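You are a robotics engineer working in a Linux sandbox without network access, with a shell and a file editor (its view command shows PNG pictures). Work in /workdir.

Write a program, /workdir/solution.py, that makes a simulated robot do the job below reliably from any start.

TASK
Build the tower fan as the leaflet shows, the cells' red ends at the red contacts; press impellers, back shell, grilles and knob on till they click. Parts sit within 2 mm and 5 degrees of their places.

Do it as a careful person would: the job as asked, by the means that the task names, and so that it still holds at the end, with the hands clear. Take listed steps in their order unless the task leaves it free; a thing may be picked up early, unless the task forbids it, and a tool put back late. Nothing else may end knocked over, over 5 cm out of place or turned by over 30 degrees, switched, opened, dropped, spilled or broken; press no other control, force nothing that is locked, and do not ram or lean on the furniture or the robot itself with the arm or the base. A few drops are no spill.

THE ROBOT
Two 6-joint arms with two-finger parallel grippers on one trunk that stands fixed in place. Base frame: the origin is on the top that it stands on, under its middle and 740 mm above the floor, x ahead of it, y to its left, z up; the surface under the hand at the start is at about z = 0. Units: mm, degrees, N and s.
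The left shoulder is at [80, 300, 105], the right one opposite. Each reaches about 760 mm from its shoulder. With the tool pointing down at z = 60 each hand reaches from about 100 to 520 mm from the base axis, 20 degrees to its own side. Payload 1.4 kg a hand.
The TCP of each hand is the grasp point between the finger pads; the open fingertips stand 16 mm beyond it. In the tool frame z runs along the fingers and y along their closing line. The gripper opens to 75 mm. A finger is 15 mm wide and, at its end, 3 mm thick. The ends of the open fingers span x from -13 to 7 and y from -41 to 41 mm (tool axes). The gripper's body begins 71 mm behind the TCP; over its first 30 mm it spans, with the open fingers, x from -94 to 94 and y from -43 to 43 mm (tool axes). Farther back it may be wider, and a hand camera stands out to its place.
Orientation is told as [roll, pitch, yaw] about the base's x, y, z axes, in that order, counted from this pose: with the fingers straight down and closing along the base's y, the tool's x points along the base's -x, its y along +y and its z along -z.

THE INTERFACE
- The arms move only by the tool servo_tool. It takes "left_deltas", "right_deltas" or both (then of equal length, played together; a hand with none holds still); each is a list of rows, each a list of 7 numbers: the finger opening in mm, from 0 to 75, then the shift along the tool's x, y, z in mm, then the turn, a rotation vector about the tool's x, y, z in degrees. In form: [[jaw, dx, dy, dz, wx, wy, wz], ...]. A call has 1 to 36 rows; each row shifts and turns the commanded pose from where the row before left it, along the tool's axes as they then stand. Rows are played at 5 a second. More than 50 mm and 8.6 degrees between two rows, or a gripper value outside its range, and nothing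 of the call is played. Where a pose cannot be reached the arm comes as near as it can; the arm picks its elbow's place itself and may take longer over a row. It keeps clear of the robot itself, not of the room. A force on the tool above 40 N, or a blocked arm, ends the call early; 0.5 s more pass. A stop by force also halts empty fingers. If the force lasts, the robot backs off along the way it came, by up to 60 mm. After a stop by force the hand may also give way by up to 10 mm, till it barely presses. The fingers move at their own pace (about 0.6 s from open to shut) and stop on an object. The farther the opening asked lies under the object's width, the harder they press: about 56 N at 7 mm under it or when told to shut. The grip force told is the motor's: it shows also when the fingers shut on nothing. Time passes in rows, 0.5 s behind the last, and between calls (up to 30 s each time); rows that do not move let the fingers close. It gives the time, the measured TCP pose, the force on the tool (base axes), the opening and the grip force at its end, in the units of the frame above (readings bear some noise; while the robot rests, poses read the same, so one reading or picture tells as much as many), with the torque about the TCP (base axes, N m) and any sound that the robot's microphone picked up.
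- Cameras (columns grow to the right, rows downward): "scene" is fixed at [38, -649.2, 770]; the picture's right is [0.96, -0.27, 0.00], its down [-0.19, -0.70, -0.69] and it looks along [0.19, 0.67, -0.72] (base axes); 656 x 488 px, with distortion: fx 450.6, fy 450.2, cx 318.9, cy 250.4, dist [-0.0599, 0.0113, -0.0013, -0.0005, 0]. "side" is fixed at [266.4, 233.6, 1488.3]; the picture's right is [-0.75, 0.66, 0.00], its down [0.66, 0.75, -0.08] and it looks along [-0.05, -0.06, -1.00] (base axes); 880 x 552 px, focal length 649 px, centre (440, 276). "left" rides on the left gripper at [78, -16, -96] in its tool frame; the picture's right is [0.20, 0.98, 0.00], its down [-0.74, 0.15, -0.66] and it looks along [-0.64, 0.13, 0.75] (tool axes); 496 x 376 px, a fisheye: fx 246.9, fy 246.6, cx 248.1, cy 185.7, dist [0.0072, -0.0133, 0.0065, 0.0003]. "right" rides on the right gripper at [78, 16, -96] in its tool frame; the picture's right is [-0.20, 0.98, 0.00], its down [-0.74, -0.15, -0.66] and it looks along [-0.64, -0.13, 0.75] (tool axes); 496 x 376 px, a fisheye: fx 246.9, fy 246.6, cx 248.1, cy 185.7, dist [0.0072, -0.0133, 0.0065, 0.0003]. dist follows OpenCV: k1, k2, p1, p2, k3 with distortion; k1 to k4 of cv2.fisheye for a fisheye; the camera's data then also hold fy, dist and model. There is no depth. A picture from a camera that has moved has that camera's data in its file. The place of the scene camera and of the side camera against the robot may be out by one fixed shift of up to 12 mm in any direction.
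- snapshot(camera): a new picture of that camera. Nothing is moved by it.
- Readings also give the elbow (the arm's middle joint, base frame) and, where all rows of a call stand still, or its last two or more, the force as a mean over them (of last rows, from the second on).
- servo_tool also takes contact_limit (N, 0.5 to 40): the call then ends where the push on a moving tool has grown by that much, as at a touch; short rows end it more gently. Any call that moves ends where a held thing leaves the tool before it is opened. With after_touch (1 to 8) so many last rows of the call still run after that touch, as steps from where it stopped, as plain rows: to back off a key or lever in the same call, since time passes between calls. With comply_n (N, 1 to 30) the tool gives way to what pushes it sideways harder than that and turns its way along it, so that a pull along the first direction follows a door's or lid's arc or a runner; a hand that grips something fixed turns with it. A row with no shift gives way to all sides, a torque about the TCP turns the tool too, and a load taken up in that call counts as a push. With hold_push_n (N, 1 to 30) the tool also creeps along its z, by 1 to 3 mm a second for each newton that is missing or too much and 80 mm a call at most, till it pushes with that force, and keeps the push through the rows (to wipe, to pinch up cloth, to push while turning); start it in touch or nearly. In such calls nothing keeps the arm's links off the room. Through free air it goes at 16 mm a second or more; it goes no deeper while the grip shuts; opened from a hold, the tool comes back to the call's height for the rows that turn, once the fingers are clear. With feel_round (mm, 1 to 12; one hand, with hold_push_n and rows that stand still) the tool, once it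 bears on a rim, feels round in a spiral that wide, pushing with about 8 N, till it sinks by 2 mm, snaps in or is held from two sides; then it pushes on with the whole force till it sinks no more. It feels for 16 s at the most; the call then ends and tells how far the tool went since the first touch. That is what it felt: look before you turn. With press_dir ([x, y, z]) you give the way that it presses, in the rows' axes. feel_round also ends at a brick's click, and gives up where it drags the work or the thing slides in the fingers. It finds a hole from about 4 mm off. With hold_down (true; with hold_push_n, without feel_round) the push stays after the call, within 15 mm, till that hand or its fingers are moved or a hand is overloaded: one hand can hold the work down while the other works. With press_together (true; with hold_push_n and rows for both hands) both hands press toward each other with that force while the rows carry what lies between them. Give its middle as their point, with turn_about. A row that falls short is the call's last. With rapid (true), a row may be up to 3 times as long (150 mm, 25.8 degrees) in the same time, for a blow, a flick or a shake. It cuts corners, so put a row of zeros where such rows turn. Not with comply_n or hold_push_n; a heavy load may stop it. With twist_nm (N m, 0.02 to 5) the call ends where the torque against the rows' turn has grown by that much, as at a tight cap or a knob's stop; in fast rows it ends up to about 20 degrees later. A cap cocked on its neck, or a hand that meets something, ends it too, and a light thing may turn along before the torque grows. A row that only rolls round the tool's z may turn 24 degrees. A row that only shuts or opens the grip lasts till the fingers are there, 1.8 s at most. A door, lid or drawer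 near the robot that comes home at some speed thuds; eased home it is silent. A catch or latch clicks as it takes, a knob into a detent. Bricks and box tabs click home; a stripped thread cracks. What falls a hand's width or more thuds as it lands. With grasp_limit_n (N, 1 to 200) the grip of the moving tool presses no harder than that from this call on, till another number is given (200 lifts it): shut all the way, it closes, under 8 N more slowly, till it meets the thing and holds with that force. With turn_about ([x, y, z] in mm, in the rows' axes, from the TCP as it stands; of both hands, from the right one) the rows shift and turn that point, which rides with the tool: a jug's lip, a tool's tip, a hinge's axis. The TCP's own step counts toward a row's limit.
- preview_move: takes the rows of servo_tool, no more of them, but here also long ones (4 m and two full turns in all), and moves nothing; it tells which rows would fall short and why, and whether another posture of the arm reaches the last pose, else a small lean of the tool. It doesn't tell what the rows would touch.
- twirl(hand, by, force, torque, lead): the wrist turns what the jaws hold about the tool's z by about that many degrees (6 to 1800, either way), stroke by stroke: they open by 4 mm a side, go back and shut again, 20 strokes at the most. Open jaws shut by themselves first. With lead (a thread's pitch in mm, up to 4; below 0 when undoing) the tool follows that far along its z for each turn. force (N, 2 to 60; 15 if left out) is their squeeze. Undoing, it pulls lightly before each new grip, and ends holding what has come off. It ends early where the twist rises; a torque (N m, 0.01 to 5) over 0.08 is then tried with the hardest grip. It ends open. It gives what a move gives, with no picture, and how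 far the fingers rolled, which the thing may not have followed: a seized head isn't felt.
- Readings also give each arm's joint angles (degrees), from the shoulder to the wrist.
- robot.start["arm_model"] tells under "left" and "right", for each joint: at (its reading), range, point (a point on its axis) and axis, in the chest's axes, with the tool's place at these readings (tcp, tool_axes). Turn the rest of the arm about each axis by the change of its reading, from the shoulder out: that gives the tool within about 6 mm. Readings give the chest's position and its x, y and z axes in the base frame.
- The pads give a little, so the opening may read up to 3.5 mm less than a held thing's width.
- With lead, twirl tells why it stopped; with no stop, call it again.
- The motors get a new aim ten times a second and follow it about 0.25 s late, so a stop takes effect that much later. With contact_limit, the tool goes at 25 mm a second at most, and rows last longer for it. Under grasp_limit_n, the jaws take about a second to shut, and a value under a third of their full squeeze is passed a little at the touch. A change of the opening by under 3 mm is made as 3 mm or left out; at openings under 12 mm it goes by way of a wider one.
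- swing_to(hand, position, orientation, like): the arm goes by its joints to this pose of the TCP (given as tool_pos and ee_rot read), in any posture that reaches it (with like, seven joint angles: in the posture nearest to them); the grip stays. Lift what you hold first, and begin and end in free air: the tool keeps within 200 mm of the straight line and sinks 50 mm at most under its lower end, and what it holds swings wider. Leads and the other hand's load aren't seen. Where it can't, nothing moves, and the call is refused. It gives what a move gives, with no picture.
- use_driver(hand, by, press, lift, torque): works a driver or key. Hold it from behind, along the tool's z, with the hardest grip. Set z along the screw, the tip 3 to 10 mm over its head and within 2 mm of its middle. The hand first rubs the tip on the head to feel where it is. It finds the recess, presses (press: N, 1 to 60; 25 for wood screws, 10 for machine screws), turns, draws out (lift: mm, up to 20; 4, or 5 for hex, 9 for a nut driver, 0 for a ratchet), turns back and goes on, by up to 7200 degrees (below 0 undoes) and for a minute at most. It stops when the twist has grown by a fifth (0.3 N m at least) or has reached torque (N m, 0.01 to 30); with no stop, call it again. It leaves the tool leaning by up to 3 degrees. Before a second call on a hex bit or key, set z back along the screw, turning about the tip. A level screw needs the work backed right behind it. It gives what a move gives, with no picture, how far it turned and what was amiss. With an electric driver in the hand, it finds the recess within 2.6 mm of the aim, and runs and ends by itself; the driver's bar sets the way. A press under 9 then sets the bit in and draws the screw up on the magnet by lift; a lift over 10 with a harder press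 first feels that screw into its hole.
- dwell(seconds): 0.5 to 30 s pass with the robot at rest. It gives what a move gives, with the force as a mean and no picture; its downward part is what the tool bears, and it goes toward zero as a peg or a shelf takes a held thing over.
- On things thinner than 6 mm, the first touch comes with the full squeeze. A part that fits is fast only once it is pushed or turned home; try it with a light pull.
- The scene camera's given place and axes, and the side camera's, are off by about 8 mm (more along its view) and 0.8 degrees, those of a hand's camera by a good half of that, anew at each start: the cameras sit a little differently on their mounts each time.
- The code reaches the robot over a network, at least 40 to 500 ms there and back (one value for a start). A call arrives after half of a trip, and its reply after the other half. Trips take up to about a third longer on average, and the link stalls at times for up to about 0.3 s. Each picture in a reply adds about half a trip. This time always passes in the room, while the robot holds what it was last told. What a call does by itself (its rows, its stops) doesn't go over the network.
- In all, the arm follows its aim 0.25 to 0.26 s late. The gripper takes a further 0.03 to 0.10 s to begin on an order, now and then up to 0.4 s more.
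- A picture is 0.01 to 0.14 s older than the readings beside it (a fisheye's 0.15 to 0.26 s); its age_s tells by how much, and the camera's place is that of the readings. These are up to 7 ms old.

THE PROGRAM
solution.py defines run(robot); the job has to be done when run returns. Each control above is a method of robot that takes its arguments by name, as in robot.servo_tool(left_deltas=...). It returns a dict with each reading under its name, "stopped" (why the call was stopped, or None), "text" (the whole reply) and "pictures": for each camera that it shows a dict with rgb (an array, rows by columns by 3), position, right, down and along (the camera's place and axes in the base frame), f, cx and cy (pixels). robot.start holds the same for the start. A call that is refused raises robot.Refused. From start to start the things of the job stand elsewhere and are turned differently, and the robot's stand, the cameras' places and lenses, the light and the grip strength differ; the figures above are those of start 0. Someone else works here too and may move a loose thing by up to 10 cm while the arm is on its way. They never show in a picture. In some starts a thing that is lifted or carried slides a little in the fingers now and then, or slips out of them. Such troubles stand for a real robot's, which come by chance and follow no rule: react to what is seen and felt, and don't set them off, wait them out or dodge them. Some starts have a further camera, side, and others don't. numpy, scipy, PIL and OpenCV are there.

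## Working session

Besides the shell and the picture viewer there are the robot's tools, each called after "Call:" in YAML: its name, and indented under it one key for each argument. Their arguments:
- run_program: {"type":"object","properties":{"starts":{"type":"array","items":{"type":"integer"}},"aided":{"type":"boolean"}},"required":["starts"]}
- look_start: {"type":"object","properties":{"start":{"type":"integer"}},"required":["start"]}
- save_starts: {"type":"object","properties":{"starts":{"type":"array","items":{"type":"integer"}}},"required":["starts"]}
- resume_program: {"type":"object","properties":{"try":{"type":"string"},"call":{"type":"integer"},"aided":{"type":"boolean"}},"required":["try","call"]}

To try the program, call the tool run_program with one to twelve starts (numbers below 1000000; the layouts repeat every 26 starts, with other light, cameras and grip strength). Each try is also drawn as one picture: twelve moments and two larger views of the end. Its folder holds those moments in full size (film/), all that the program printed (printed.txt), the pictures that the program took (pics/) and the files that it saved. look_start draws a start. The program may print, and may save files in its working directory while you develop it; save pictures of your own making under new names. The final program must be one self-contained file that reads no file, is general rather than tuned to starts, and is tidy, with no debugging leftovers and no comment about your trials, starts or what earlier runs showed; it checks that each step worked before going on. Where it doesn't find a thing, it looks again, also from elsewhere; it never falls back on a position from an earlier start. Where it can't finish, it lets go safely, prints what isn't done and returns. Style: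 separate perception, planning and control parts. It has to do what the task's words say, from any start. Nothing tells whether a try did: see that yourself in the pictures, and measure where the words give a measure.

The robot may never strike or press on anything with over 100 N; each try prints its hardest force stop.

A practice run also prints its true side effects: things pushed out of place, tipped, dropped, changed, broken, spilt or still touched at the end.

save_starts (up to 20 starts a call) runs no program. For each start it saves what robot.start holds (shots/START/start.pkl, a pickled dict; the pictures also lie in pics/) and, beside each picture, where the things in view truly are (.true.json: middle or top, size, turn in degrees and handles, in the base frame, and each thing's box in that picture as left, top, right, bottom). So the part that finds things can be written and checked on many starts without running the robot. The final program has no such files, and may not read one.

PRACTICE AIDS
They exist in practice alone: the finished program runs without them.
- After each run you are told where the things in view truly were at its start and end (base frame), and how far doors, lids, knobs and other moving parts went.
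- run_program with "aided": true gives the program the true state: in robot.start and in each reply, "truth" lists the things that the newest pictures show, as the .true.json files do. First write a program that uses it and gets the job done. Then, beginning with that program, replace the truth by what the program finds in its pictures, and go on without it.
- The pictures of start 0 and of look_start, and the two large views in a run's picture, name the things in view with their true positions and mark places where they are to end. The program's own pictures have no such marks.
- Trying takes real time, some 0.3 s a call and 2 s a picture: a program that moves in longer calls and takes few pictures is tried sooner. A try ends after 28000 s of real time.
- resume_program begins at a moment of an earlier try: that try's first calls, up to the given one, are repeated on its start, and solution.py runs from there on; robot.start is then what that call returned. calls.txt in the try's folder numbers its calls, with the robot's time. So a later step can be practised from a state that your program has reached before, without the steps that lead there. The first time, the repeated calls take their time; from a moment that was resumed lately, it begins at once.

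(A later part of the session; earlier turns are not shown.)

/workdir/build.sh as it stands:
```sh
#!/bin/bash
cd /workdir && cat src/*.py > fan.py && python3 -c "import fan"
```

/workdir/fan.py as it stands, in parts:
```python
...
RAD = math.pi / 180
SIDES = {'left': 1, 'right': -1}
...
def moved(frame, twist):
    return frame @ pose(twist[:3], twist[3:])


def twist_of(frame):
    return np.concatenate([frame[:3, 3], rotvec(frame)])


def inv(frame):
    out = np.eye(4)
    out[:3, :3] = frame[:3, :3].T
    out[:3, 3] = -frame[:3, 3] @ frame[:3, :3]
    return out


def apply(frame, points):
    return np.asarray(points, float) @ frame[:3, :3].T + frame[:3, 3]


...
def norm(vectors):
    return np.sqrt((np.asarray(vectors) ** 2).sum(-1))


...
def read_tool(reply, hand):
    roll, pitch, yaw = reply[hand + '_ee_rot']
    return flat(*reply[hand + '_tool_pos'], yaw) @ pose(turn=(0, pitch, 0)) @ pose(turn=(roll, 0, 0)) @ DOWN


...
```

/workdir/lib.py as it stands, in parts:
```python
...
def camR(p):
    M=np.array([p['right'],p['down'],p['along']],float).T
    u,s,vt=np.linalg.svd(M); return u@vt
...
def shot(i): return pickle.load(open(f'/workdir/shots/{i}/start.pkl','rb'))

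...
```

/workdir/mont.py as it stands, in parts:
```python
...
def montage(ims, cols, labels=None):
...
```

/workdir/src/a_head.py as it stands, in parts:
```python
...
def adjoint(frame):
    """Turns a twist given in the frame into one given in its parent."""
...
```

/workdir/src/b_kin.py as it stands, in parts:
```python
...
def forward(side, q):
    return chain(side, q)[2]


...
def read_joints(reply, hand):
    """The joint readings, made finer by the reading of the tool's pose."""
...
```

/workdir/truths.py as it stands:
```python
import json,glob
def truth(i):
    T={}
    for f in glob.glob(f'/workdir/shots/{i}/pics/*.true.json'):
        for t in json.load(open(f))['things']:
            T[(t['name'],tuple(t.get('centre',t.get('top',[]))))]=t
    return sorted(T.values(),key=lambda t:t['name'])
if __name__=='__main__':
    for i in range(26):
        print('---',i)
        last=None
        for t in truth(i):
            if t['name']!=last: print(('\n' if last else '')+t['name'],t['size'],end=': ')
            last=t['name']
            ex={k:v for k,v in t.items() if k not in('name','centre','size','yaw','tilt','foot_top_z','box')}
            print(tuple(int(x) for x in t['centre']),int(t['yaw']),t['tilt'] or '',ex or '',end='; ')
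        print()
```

View /workdir/v/a.png

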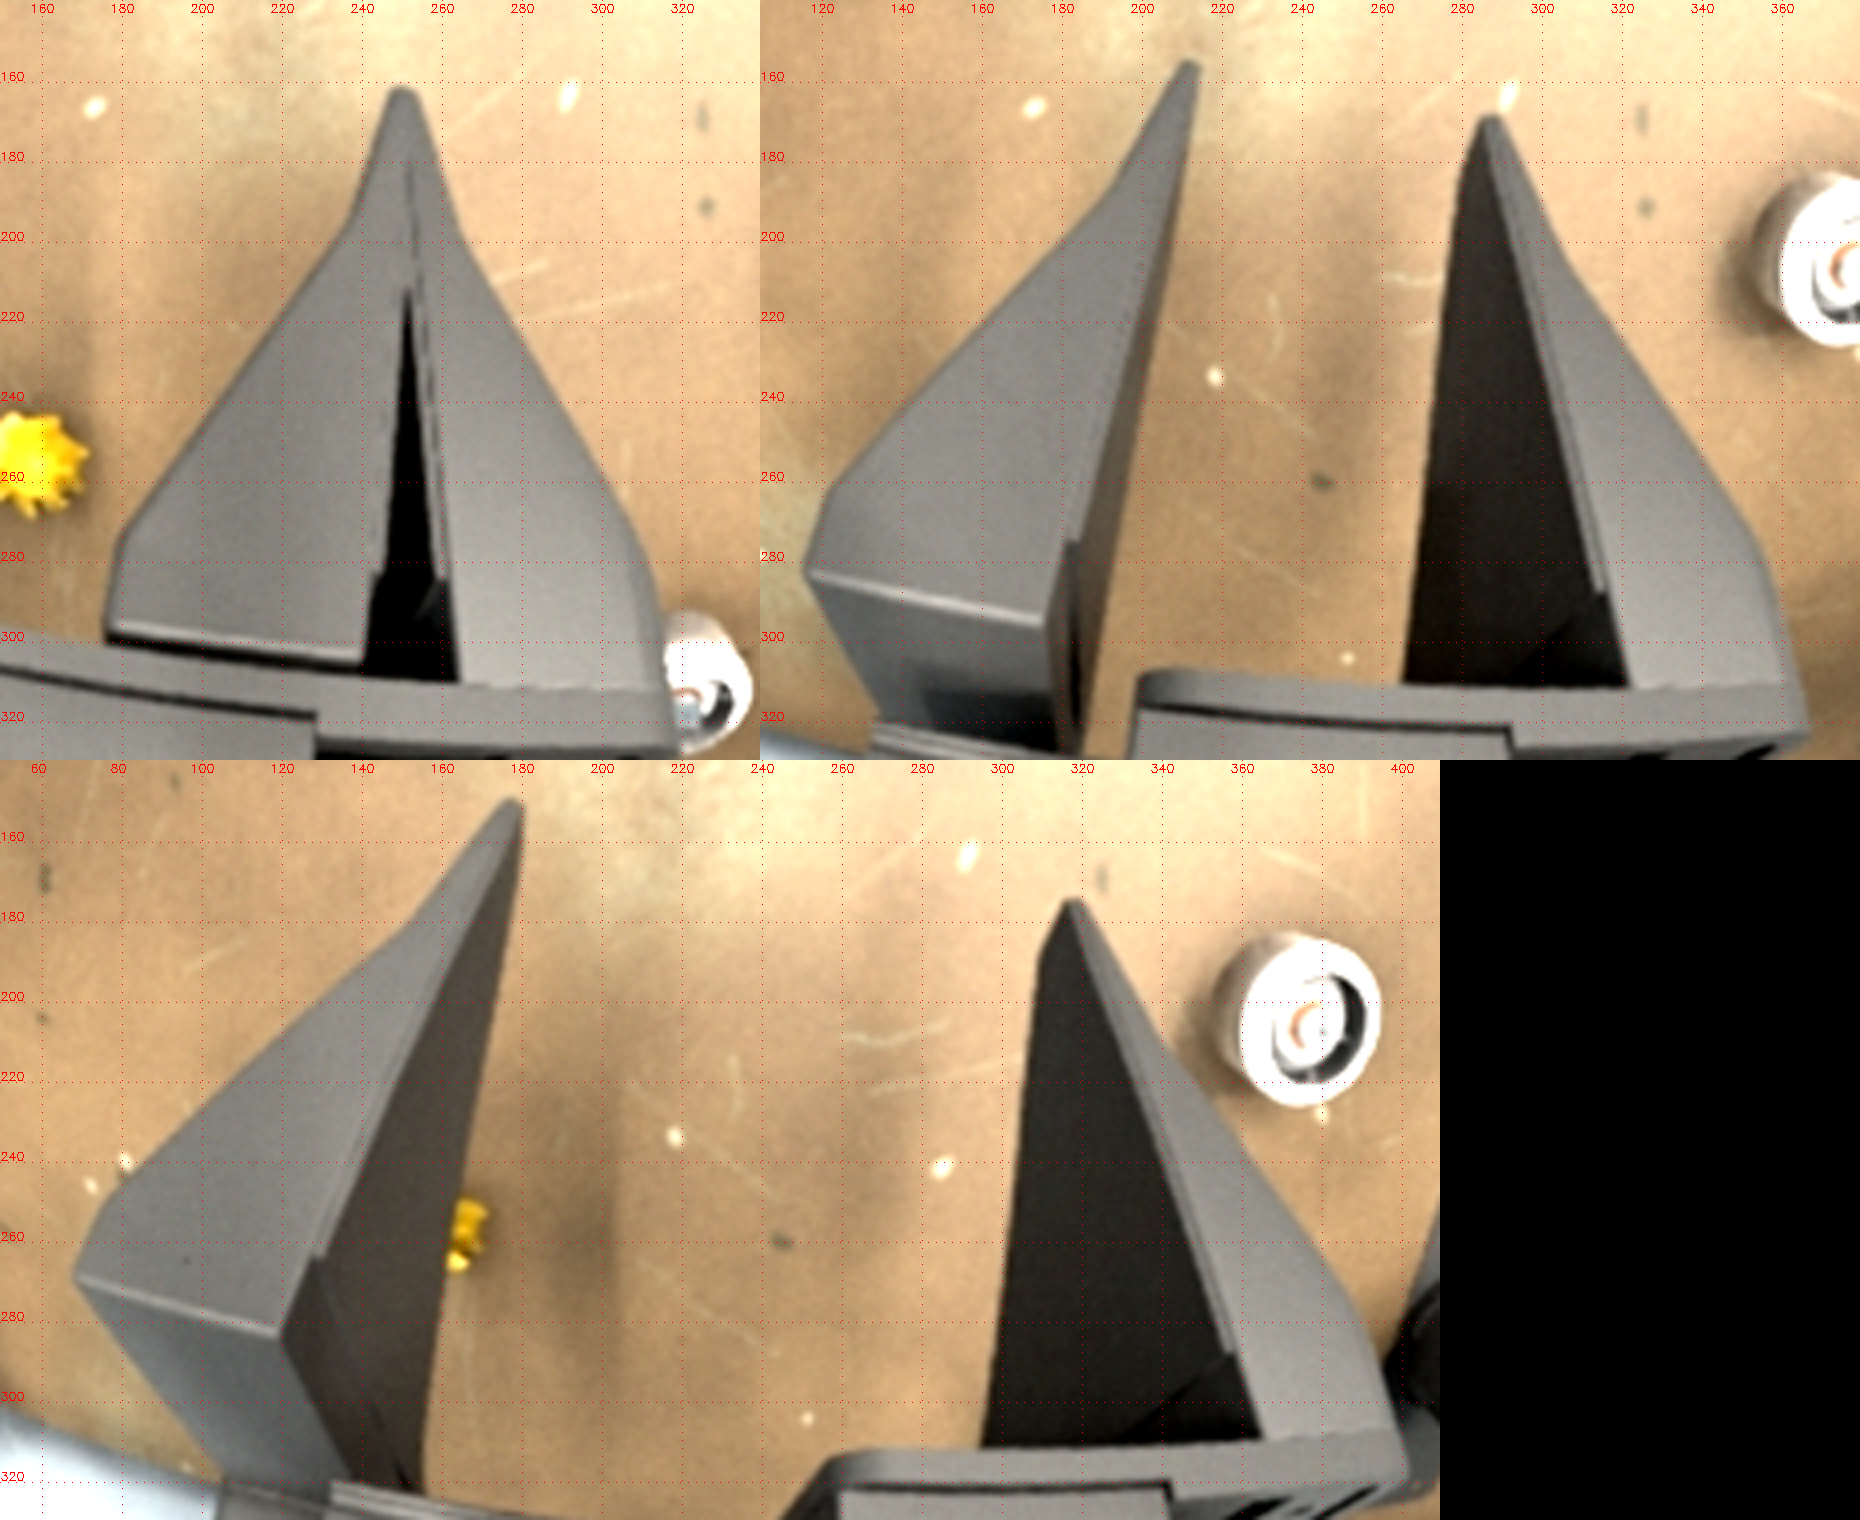

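```bash
cd /workdir && export OMP_NUM_THREADS=1 && cat > src/c_pic.py <<'E'
# ================================================== perception: pictures and edges

class Picture:
    """One picture of a hand's fisheye camera, with the readings that belong to it."""

    def __init__(self, data, jaw):
        self.rgb = cv2.GaussianBlur(data['rgb'].astype(np.float32), (0, 0), 0.6)
        self.focal = np.array([data['f'], data.get('fy', data['f'])])
        self.centre = np.array([data['cx'], data['cy']])
        self.bend = np.array([*data['dist'][::-1], 1.0])
        self.size = np.array(self.rgb.shape[1::-1])
        self.jaw = jaw
        self.hidden = np.ones(self.rgb.shape[:2], np.uint8)
        cv2.circle(self.hidden, tuple(self.centre.astype(int)), int(1.03 * self.focal[0]), 0, -1)
        self.hidden[:3] = self.hidden[-3:] = self.hidden[:, :3] = self.hidden[:, -3:] = 1

    def project(self, points):
        """Pixels of points that are given in the camera's frame."""
        off = np.hypot(points[..., 0], points[..., 1]) + 1e-9
        angle = np.arctan2(off, points[..., 2])
        scale = angle * np.polyval(self.bend, np.minimum(angle, 1.3) ** 2) / off
        return points[..., :2] * scale[..., None] * self.focal + self.centre

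    def rays(self, pixels):
        plane = (np.asarray(pixels, float) - self.centre) / self.focal
        angle = off = norm(plane) + 1e-9
        for _ in range(3):
            angle = off / np.polyval(self.bend, angle ** 2)
        return np.concatenate([plane * (np.sin(angle) / off)[..., None], np.cos(angle)[..., None]], -1)

    def lookup(self, image, pixels):
        at = np.clip(np.rint(pixels), 0, self.size - 1).astype(int)
        return image[at[..., 1], at[..., 0]]

    def sample(self, pixels):
        return cv2.remap(self.rgb, pixels.astype(np.float32), None, cv2.INTER_LINEAR, borderMode=cv2.BORDER_REPLICATE)

    def cover(self, mask, points, margin):
        """Marks in the mask the hull of points that are given in the camera's frame."""
        hull = cv2.convexHull(np.rint(self.project(points)).astype(np.int32))
        cv2.fillConvexPoly(mask, hull, 1)
        if margin:
            cv2.polylines(mask, [hull], True, 1, 2 * margin)

    def find_edges(self, pixels, normals, tint, reach):
        """How far along each normal the nearest good edge lies, and its strength.

        The tint of an edge is the way that the colour changes along its normal; zeros stand for any change.
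        """
        steps = np.arange(-reach - 1, reach + 1.1, 0.5)
        line = pixels[:, None] + steps[:, None] * normals[:, None]
        aside = normals[:, None, ::-1] * (1, -1)
        profile = (self.sample(line - aside) + self.sample(line) + self.sample(line + aside)) / 3
        change = profile[:, 2:] - profile[:, :-2]
        slope = np.where(tint.any(1)[:, None], (change * tint[:, None]).sum(2), norm(change) / math.sqrt(3))
        before, middle, after = slope[:, :-2], slope[:, 1:-1], slope[:, 2:]
        steps = steps[2:-2]
        merit = np.where((middle >= before) & (middle > after), middle * np.exp(-0.5 * (steps / reach) ** 2), 0)
        pick = np.arange(len(pixels)), merit.argmax(1)
        before, middle, after = before[pick], middle[pick], after[pick]
        offset = steps[pick[1]] + 0.25 * (before - after) / np.minimum(before - 2 * middle + after, -1e-6)
        found = merit[pick] > 0
        return np.where(found, offset, 0), np.where(found, middle, 0)


# An outline is an array with a row for each point of a thing's edges: the point, the edge's direction, and its
# tint, which is how the colour on the edge's left differs from that on its right.
ANY, BRIGHT = (0, 0, 0), (1 / 3, 1 / 3, 1 / 3)
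RED, GREEN, BLUE = (1, 0, 0), (0, 1, 0), (0, 0, 1)


def edge_rows(points, directions, tint):
    return np.hstack([points, np.broadcast_to(directions, points.shape), np.broadcast_to(tint, points.shape)])


def polyline(corners, spacing, tint):
    rows = []
    for start, end in itertools.pairwise(np.array(corners, float)):
        length = norm(end - start)
        count = max(1, round(length / spacing))
        rows.append(edge_rows(start + np.outer((np.arange(count) + 0.5) / count, end - start),
                              (end - start) / length, tint))
    return np.vstack(rows)


def arc(centre, radius, spacing, tint, start=0.0, end=360.0):
    """A level arc; seen from above, its inside is on the left when the angle grows."""
    count = max(1, round(abs(end - start) * RAD * radius / spacing))
    angle = (start + (end - start) * (np.arange(count) + 0.5) / count) * RAD
    x, y, z = np.cos(angle), np.sin(angle), np.zeros(count)
    return edge_rows(centre + radius * np.stack([x, y, z], 1), np.sign(end - start) * np.stack([-y, x, z], 1), tint)


def match_outline(picture, outline, seen_at, reach, hidden):
    """Matches an outline, whose pose in the camera's frame is seen_at, with the picture's edges.

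    Gives for each point in view: how far off its edge lies, the edge's strength, and how the point moves
    across the edge with a twist of the thing.
    """
    points = apply(seen_at, outline[:, :3])
    pixels = picture.project(points)
    shown = picture.lookup(hidden, pixels) == 0
    outline, points, pixels = outline[shown], points[shown], pixels[shown]
    if not len(outline):
        return np.zeros(0), np.zeros(0), np.zeros((0, 6))
    drift = (picture.project(points[:, None] + 0.01 * seen_at[:3, :3].T) - pixels[:, None]) / 0.01
    along = (outline[:, 3:6, None] * drift).sum(1)
    normals = along[:, ::-1] * (1, -1) / (norm(along)[:, None] + 1e-9)
    offset, strength = picture.find_edges(pixels, normals, outline[:, 6:], reach)
    slope = (drift * normals[:, None]).sum(2)
    return offset, strength, np.hstack([slope, np.cross(outline[:, :3], slope) * RAD])


def edge_weights(offset, strength, reach):
    """Weak and far edges count little."""
    spread = max(0.45, reach / 3.5)
    return np.clip(strength / 6 - 0.3, 0, 1) / (spread ** 2 + offset ** 2) * (abs(offset) < 4 * spread)


E
./build.sh && cat > fing1.py <<'E'
from fan import *; import lib,pickle,glob
from scipy.optimize import least_squares
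np.set_printoptions(precision=2,suppress=True,linewidth=170)
KS=[0,1,3,5,6,9,11,14,16,18,21,23]
def load(k):
    D=lib.ldp(f'runs/009_start{k}/scan.pkl')
    for d in D: d['P']=Picture(d['pic'],d['r'][d['h']+'_grip_width']); del d['pic']['rgb']
    return D
def camT(p): T=np.eye(4); T[:3,:3]=lib.camR(p); T[:3,3]=p['position']; return T
D=load(11); M0={}
for h in SIDES:
    Ms=[inv(read_tool(d['r'],h))@camT(d['pic']) for d in D if d['h']==h]; M0[h]=moved(Ms[0],np.mean([twist_of(inv(Ms[0])@m) for m in Ms],0))
if __name__=='__main__':
    print(twist_of(M0['left']),twist_of(M0['right']))
    P=D[10]['P']
    obs={1:[(37.8,-1,214.5,156),(37.8,1,286,168.5),(74.9,-1,180,151),(74.9,1,316.5,174.5),(0,1,250,161.5)],
     2:[(0,-1,247.5,161.5),(0,1,253,162),(37.8,-1,211,155),(37.8,1,289,168.5),(74.9,-1,176.5,149),(74.9,1,319.5,174.5)],
     3:[(0,-1,236,197),(0,1,265,200),(37.8,-1,190,190),(37.8,1,305,205),(74.9,-1,151,181),(74.9,1,342,211)],
     4:[(0,-1,180.5,274),(0,1,308,273),(37.8,-1,122,263),(37.8,1,354,277),(74.9,-1,76,251),(74.9,1,391,280)],
     5:[(0,-1,176,296),(37.8,-1,116,282),(74.9,-1,68,268)],
     6:[(37.8,1,280,181),(74.9,-1,179.5,168),(74.9,1,309,189)],
     7:[(37.8,1,266,310),(74.9,1,295,311),(74.9,-1,155.5,305)],
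     8:[(0,-1,240,304),(37.8,-1,175,296),(74.9,-1,119,283)],
     9:[(0,-1,245,283),(0,1,258,284),(37.8,-1,184,275),(37.8,1,314,287),(74.9,-1,130,264),(74.9,1,356,287)]}
    def res(x):
        M=inv(moved(M0['left'],x[:6])); o=[x[:3]/4,x[3:6]/.5]
        for v,L in zip(x[6:].reshape(-1,3),obs.values()):
            for w,s,a,b in L: o.append(P.project(apply(M,[v[0],s*(v[1]+w/2),v[2]]))-(a,b))
        return np.concatenate(o)
    r=least_squares(res,np.r_[np.zeros(6),np.tile([0,3,-10.],9)],loss='soft_l1'); print(r.x[:6]); print(r.x[6:].reshape(-1,3)); print(r.fun[6:].std())
E
python3 fing1.py
```

```text
[ 78.15 -16.27 -96.46 -34.3  -27.95  74.58] [ 77.84  15.75 -95.95 -29.5  -36.23  96.75]
[ 0.98  0.15  0.13  0.03 -0.38  0.16]
[[  6.08  -0.34   6.77]
 [  6.22   1.44   7.04]
 [  6.6    6.37 -20.28]
 [  4.11  23.07 -58.13]
 [  7.33  22.92 -67.73]
 [ -4.48  -0.88   6.54]
 [-59.55   4.05 -44.63]
 [  7.51   3.69 -68.1 ]
 [  7.26   2.23 -60.54]]
2.1475468766393844
```

```bash
cd /workdir && export OMP_NUM_THREADS=1 && cat > fing2.py <<'E'
from fing1 import *; from mont import *
V=np.array([[6.1,0,6.8],[6.2,1.5,7],[6.6,6.4,-20.3],[4.1,23,-58],[7.3,23,-67.7],[-4.5,0,6.5],[-59.5,4,-44.6]])+[-1,0,6]
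def outline(V,w,eye):
    L=[]
    for s in (-1,1):
        W=(V+[0,w/2,0])*(1,s,1); t=np.array(RED)*s
        L.append(polyline(W[[1,2,3,4]],2,t)); L.append(polyline(W[[0,1]],1,t))
        if w>60: L.append(polyline(W[[6,5,0]],2,t))
    return np.vstack(L)
DD=[load(k) for k in KS]; M={(i,h):M0[h].copy() for i in range(12) for h in SIDES}
def fitmount(D,h,M,reaches):
    for reach in reaches:
        H=np.diag([1/25]*3+[1/.36]*3)*3; g=H@twist_of(inv(M)@M0[h]); n=0
        for d in D:
            if d['h']!=h or 5<d['P'].jaw<60: continue
            o,s,J=match_outline(d['P'],outline(V,d['P'].jaw,0),inv(M),reach,d['P'].hidden); w=edge_weights(o,s,reach); J=-J@adjoint(M)
            H+=J.T@(J*w[:,None]); g+=J.T@(w*o); n+=((abs(o)<.7)&(s>3)).sum()
        M=moved(M,np.linalg.solve(H,g))
    return M,n,np.sqrt(np.diag(np.linalg.inv(H)))
for (i,h) in M: M[i,h],n,sd=fitmount(DD[i],h,M[i,h],(24,20,16,12,8,6,4,3,3))
for it,reach in enumerate((4,3,3,2,2,2,2,2)):
    N=21+6*24; H=np.eye(N)*1e-2; g=np.zeros(N); R=[]
    for k,(i,h) in enumerate(M):
        a=slice(21+6*k,27+6*k); Pr=np.diag([1/25]*3+[1/.36]*3); H[a,a]+=Pr; g[a]+=Pr@twist_of(inv(M[i,h])@M0[h])
        for d in DD[i]:
            if d['h']!=h: continue
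            P=d['P']; O=outline(V,P.jaw,0); z=np.zeros_like(P.hidden); o,s,J=match_outline(P,O,inv(M[i,h]),reach,z); w=edge_weights(o,s,reach)*(.1 if P.jaw<5 else .3)
            A=np.zeros((len(o),N)); A[:,a]=-J@adjoint(M[i,h])
            for j in range(21):
                O2=outline(V+1e-4*np.eye(21)[j].reshape(7,3),P.jaw,0); A[:,j]=((O2[:,:3]-O[:,:3])/1e-4*J[:,:3]).sum(1) if len(O2)==len(O) else 0
            H+=A.T@(A*w[:,None]); g+=A.T@(w*o); R+=list(o[s>4])
    for j,(tg,wt) in {1:(0,100),16:(0,100)}.items(): H[j,j]+=wt; g[j]+=wt*(tg-V.ravel()[j])
    H[:21,:21]+=np.eye(21)*.3
    x=np.linalg.solve(H,g); V+=x[:21].reshape(7,3)
    for k,key in enumerate(M): M[key]=moved(M[key],x[21+6*k:27+6*k])
    print(1.48*np.median(np.abs(R)),end=' ')
print(); print(V)
E=np.array([twist_of(inv(M0[h])@M[i,h]) for i,h in M]); print(np.hstack([E[::2],E[1::2]])); print(E[::2].mean(0),E[1::2].mean(0),E.std(0))
ims=[]
for i in (0,1,6):
  for k in (10,14,15):
    d=DD[i][k]; P=d['P']; im=cv2.resize(np.clip(P.rgb[120:330,50:450,::-1]*1.6,0,255).astype(np.uint8),None,fx=1.5,fy=1.5)
    for u in P.project(apply(inv(M[i,d['h']]),outline(V,P.jaw,0)[:,:3])): im[int((u[1]-119.5)*1.5)%315,int((u[0]-49.5)*1.5)]=(0,0,255)
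    ims.append(im)
cv2.imwrite('v/a.png',montage(ims,3)); pickle.dump((V,M),open('fing.pkl','wb'))
E
time python3 fing2.py
```

```text
0.5458238322370783 0.3739639957445981 0.38222759775395715 0.38621983707245067 0.34880442147786617 0.3303217377298143 0.32102759546299003 0.31432972960441413 
[[  4.76  -0.15  16.27]
 [  6.39   1.79  13.64]
 [  6.95   6.42 -13.47]
 [  7.42  23.16 -54.65]
 [  4.47  23.43 -61.79]
 [ -8.18  -0.47  14.06]
 [-55.96   1.67 -43.43]]
[[ 5.29  1.31 10.23  0.06  0.76  0.01 -4.71 -0.48 -1.02  0.15  0.51 -0.39]
 [ 1.82  0.99 -4.38  1.05 -0.59  0.07  2.76  4.8   2.11  0.88  0.65  0.16]
 [-5.44 -0.64 11.09 -0.35 -0.15  0.17 -1.65 -0.93  5.91 -0.06  0.94 -0.57]
 [ 0.2  -1.73  0.3   0.32 -0.5  -0.14 -2.62  2.92  6.71  0.17  0.39  0.05]
 [ 2.12  2.   -6.31 -0.35 -0.01  0.34  3.71 -4.25 -9.21  0.24  0.5  -0.18]
 [ 0.31  2.5   0.96 -0.48 -0.17 -0.23 -2.86  2.59  2.42 -0.18  0.51 -0.12]
 [ 0.66 -3.54  4.72  0.39 -0.29 -0.26  2.62 -0.23 -3.04 -0.08  0.79 -0.37]
 [ 0.84  0.49 -8.56  0.01 -0.17  0.13  0.13 -1.44 -6.96 -0.68  0.71 -0.06]
 [ 5.68 -0.1   8.05 -0.12  0.05  0.25 -2.44  0.4  -7.01  0.16  0.35 -0.09]
 [ 0.46 -0.06 -1.25 -0.09 -0.32  0.31  2.7  -2.33  2.02  0.49  0.46  0.3 ]
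 [-1.59 -0.32  5.34 -0.05 -0.23  0.14  3.67 -1.2   2.05 -0.32  0.81 -0.04]
 [ 2.28 -1.44 -5.53  0.16 -0.32 -0.78 -3.34  1.98 -5.45 -0.12  0.14  0.12]]
[ 1.05 -0.04  1.22  0.05 -0.16  0.  ] [-0.17  0.15 -0.95  0.05  0.56 -0.1 ] [2.95 2.06 5.88 0.39 0.46 0.28]
real	0m33.821s
user	0m32.826s
sys	0m0.864s
```

View /workdir/v/a.png

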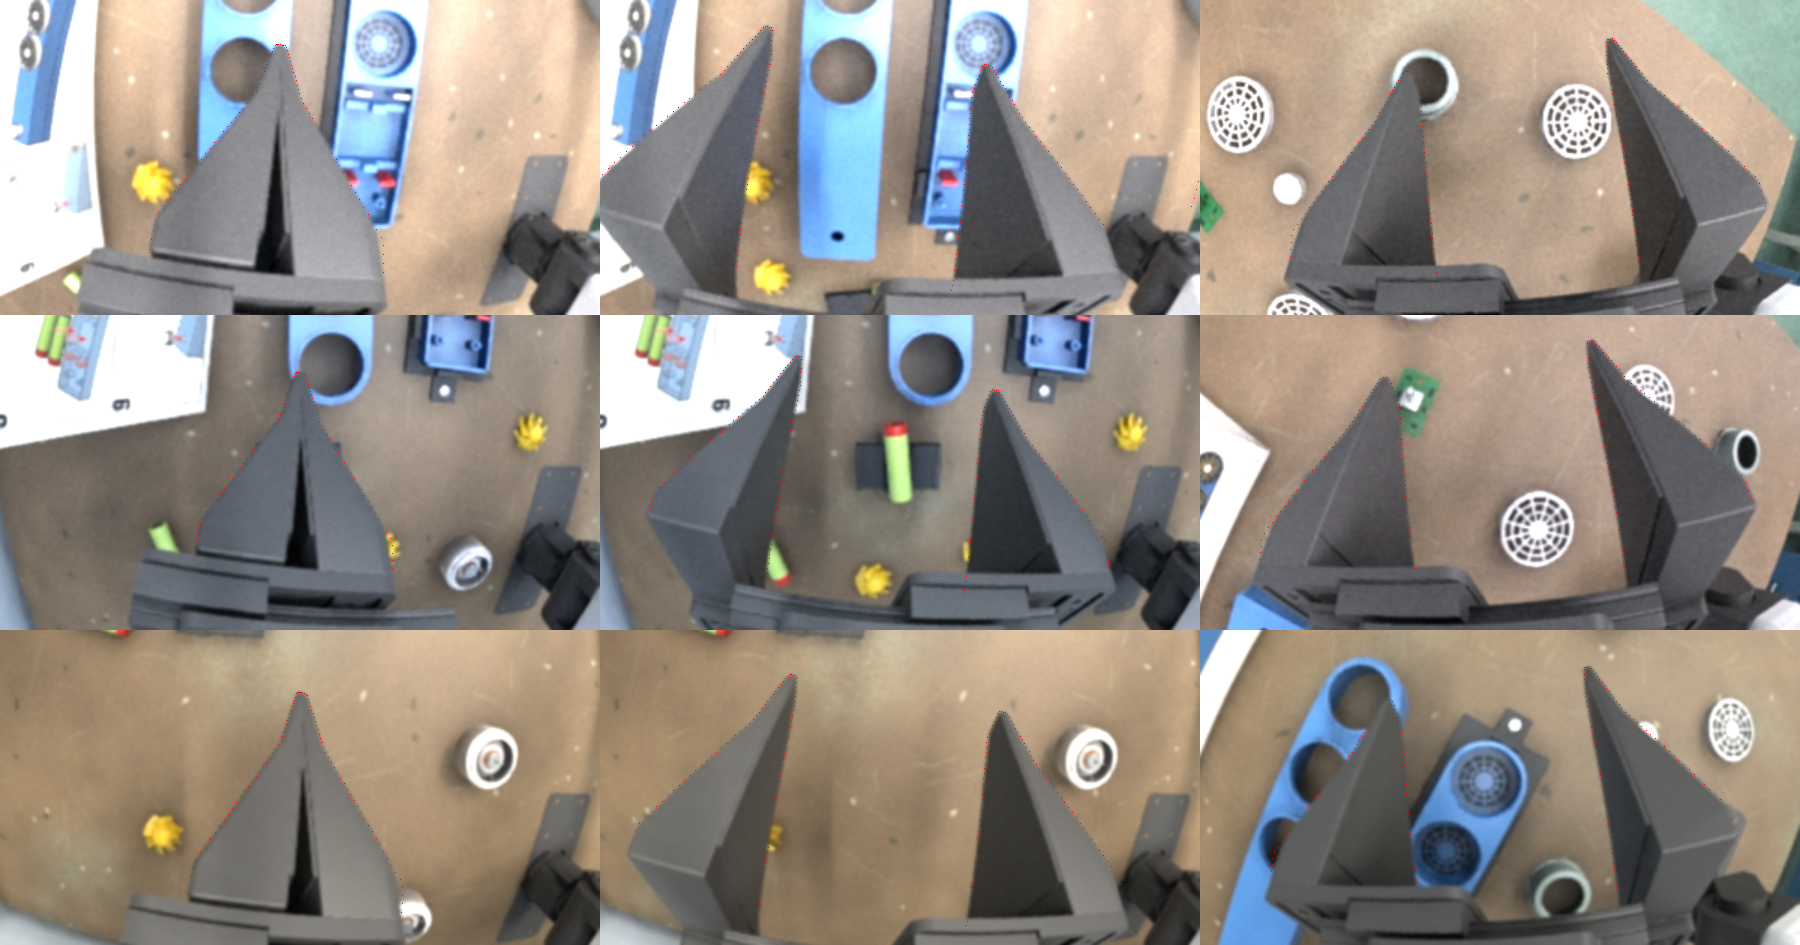

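```bash
cd /workdir && export OMP_NUM_THREADS=1 && cat > t.py <<'E'
from fing1 import *; from mont import *
for k in (0,1,5,11):
    s=lib.shot(k); print([twist_of(inv(M0[h])@inv(read_tool(s,h))@camT(s['pictures'][h])) for h in SIDES])
L=[('L0',262,63),('L2',240,130),('L2',390,100),('L4',268,95),('L6',240,147),('L2',92,70),('R0',238,92),('R3',66,58),('R3',228,188),('R3',420,45),('R9',150,45),('R6',262,100),('R9',255,120),('R12',270,140),('R9',55,85)]
ims=[]
for n,x,y in L:
    im=cv2.copyMakeBorder(lib.ldp(f'runs/006_start0/{n}.pkl')['pic']['rgb'][:,:,::-1],60,60,60,60,0)
    ims.append(cv2.resize(im[y+5:y+115,x+5:x+115],None,fx=3.3,fy=3.3,interpolation=cv2.INTER_CUBIC))
cv2.imwrite('v/a.png',montage(ims,5))
E
python3 t.py
```

```text
[array([ 0.15,  0.51,  0.29, -0.05,  0.01,  0.1 ]), array([-0.19, -0.17,  0.14, -0.04,  0.1 ,  0.07])]
[array([-0.5 , -0.21,  0.17, -0.12, -0.08,  0.13]), array([-0.26, -0.59,  0.12, -0.06, -0.06,  0.07])]
[array([-0.27, -0.39, -0.08, -0.11, -0.03,  0.12]), array([-0.21, -1.08, -0.69, -0.08, -0.07,  0.08])]
[array([ 0.73,  0.47,  0.36, -0.03, -0.03,  0.1 ]), array([ 0.99,  0.1 ,  0.53, -0.06, -0.02,  0.07])]
```

View /workdir/v/a.png

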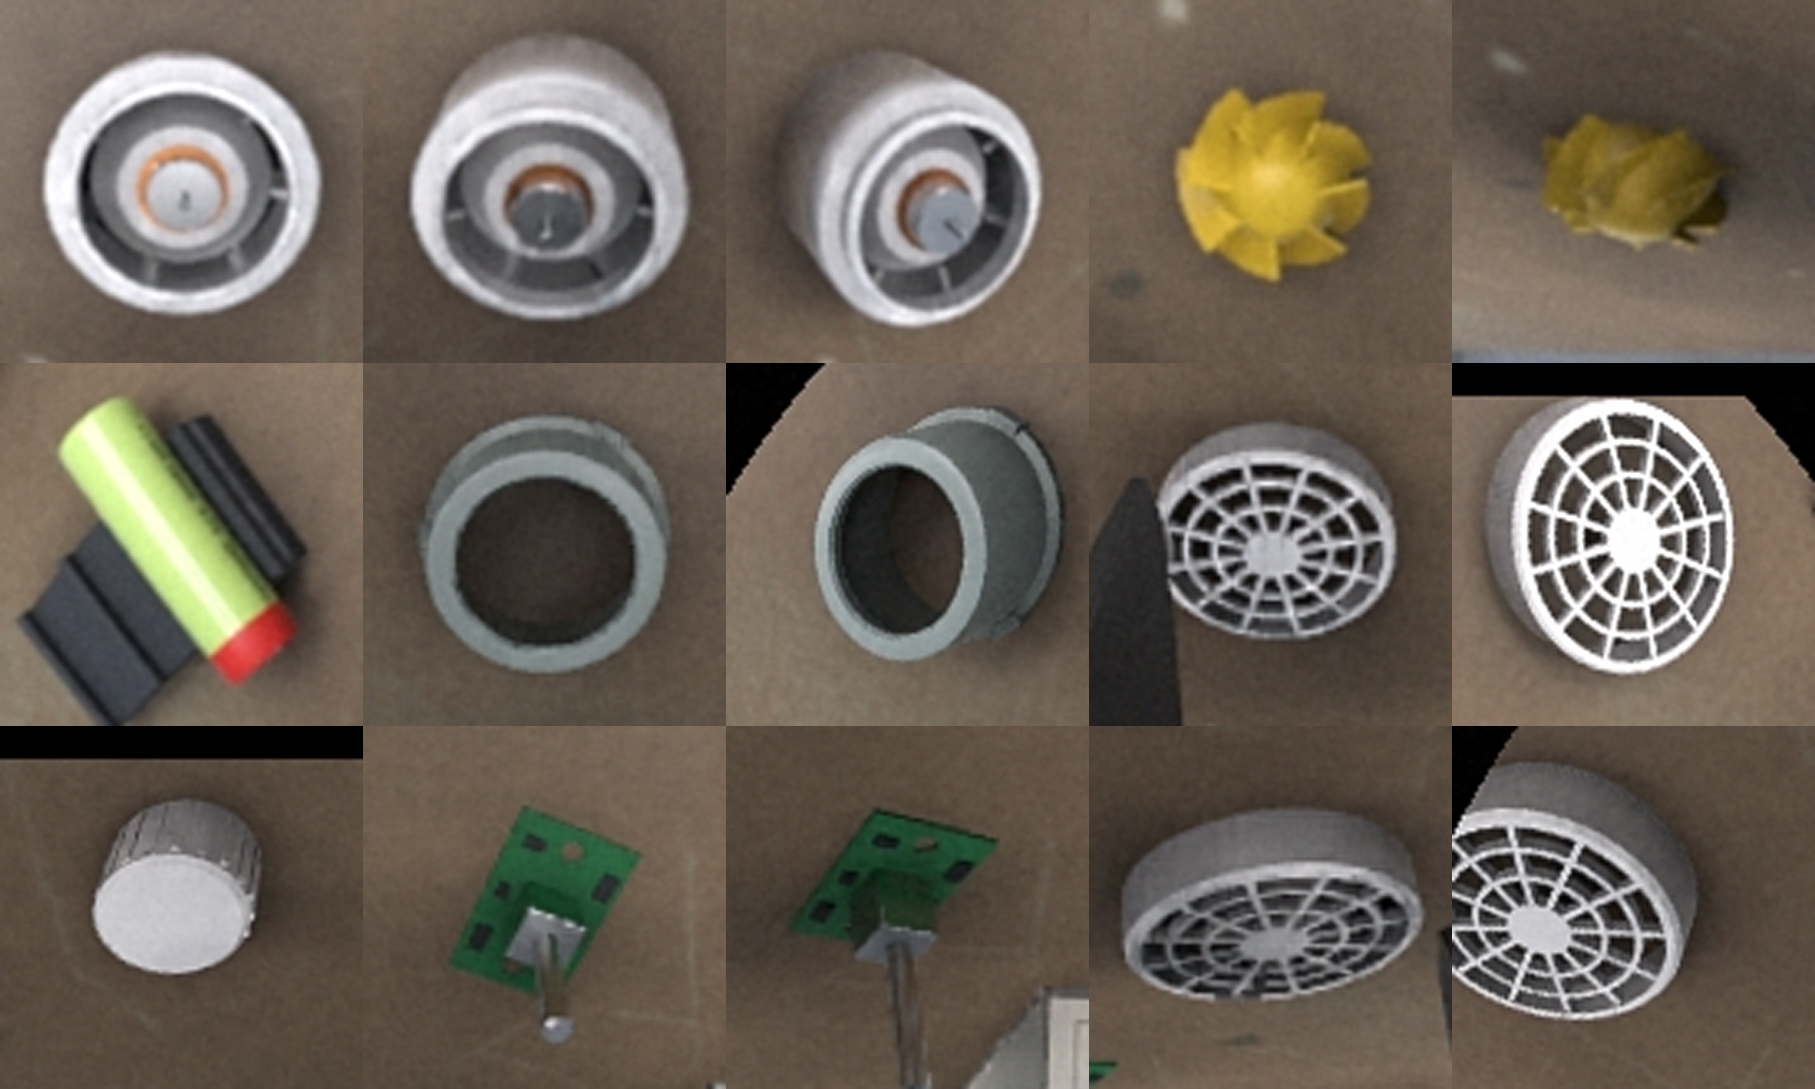

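```bash
cd /workdir && export OMP_NUM_THREADS=1
python3 -c "
from truths import truth
print({t['name']:t['size'] for t in truth(0)})
print([t for t in truth(0) if 'board' in t['name'] or 'back' in t['name']])"
cat > t.py <<'E'
from fing1 import *; from mont import *
D=load(0); print(np.array([twist_of(inv(M0[d['h']])@inv(forward(SIDES[d['h']],read_joints(d['r'],d['h'])))@camT(d['pic'])) for d in D]).std(0), D[0]['pic']['position'],D[0]['pic']['right'])
ims=[]
for n,x,y in (('009_start11',3,0),('009_start0',10,0),('009_start14',9,0),('009_start5',6,0)):
    ims.append(lib.ldp(f'runs/{n}/scan.pkl')[x]['pic']['rgb'][:260,:,::-1])
for n in ('shell3','shell9'): ims.append(lib.ldp(f'runs/006_start0/{n}.pkl')['pic']['rgb'][:260,:,::-1])
cv2.imwrite('v/a.png',cv2.resize(montage(ims,2),None,fx=1.8,fy=1.8,interpolation=cv2.INTER_CUBIC))
E
python3 t.py
```

```text
{'air duct': [52.0, 52.0, 26.0], 'control board': [30.0, 46.0, 51.0], 'impeller': [37.0, 37.0, 14.0], 'inlet grille': [59.0, 59.0, 12.0], 'red-tipped cell': [65.0, 17.0, 17.0], 'speed knob': [22.0, 22.0, 15.0], 'tower fan back shell': [307.0, 60.0, 42.0], 'tower fan motor': [50.0, 50.0, 39.0]}
[{'name': 'control board', 'centre': [468.0, -158.0, 26.0], 'size': [30.0, 46.0, 51.0], 'yaw': 75.0, 'tilt': 0, 'foot_top_z': [0.0, 51.0]}, {'name': 'tower fan back shell', 'centre': [383.0, 138.0, 21.0], 'size': [307.0, 60.0, 42.0], 'yaw': -89.0, 'tilt': 0, 'foot_top_z': [0.0, 43.0], 'box': [-31, -33, 256, 152]}]
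[0.58 0.41 0.3  0.04 0.06 0.11] [316.8 315.9 279.6] [ 0.86 -0.48 -0.16]
```

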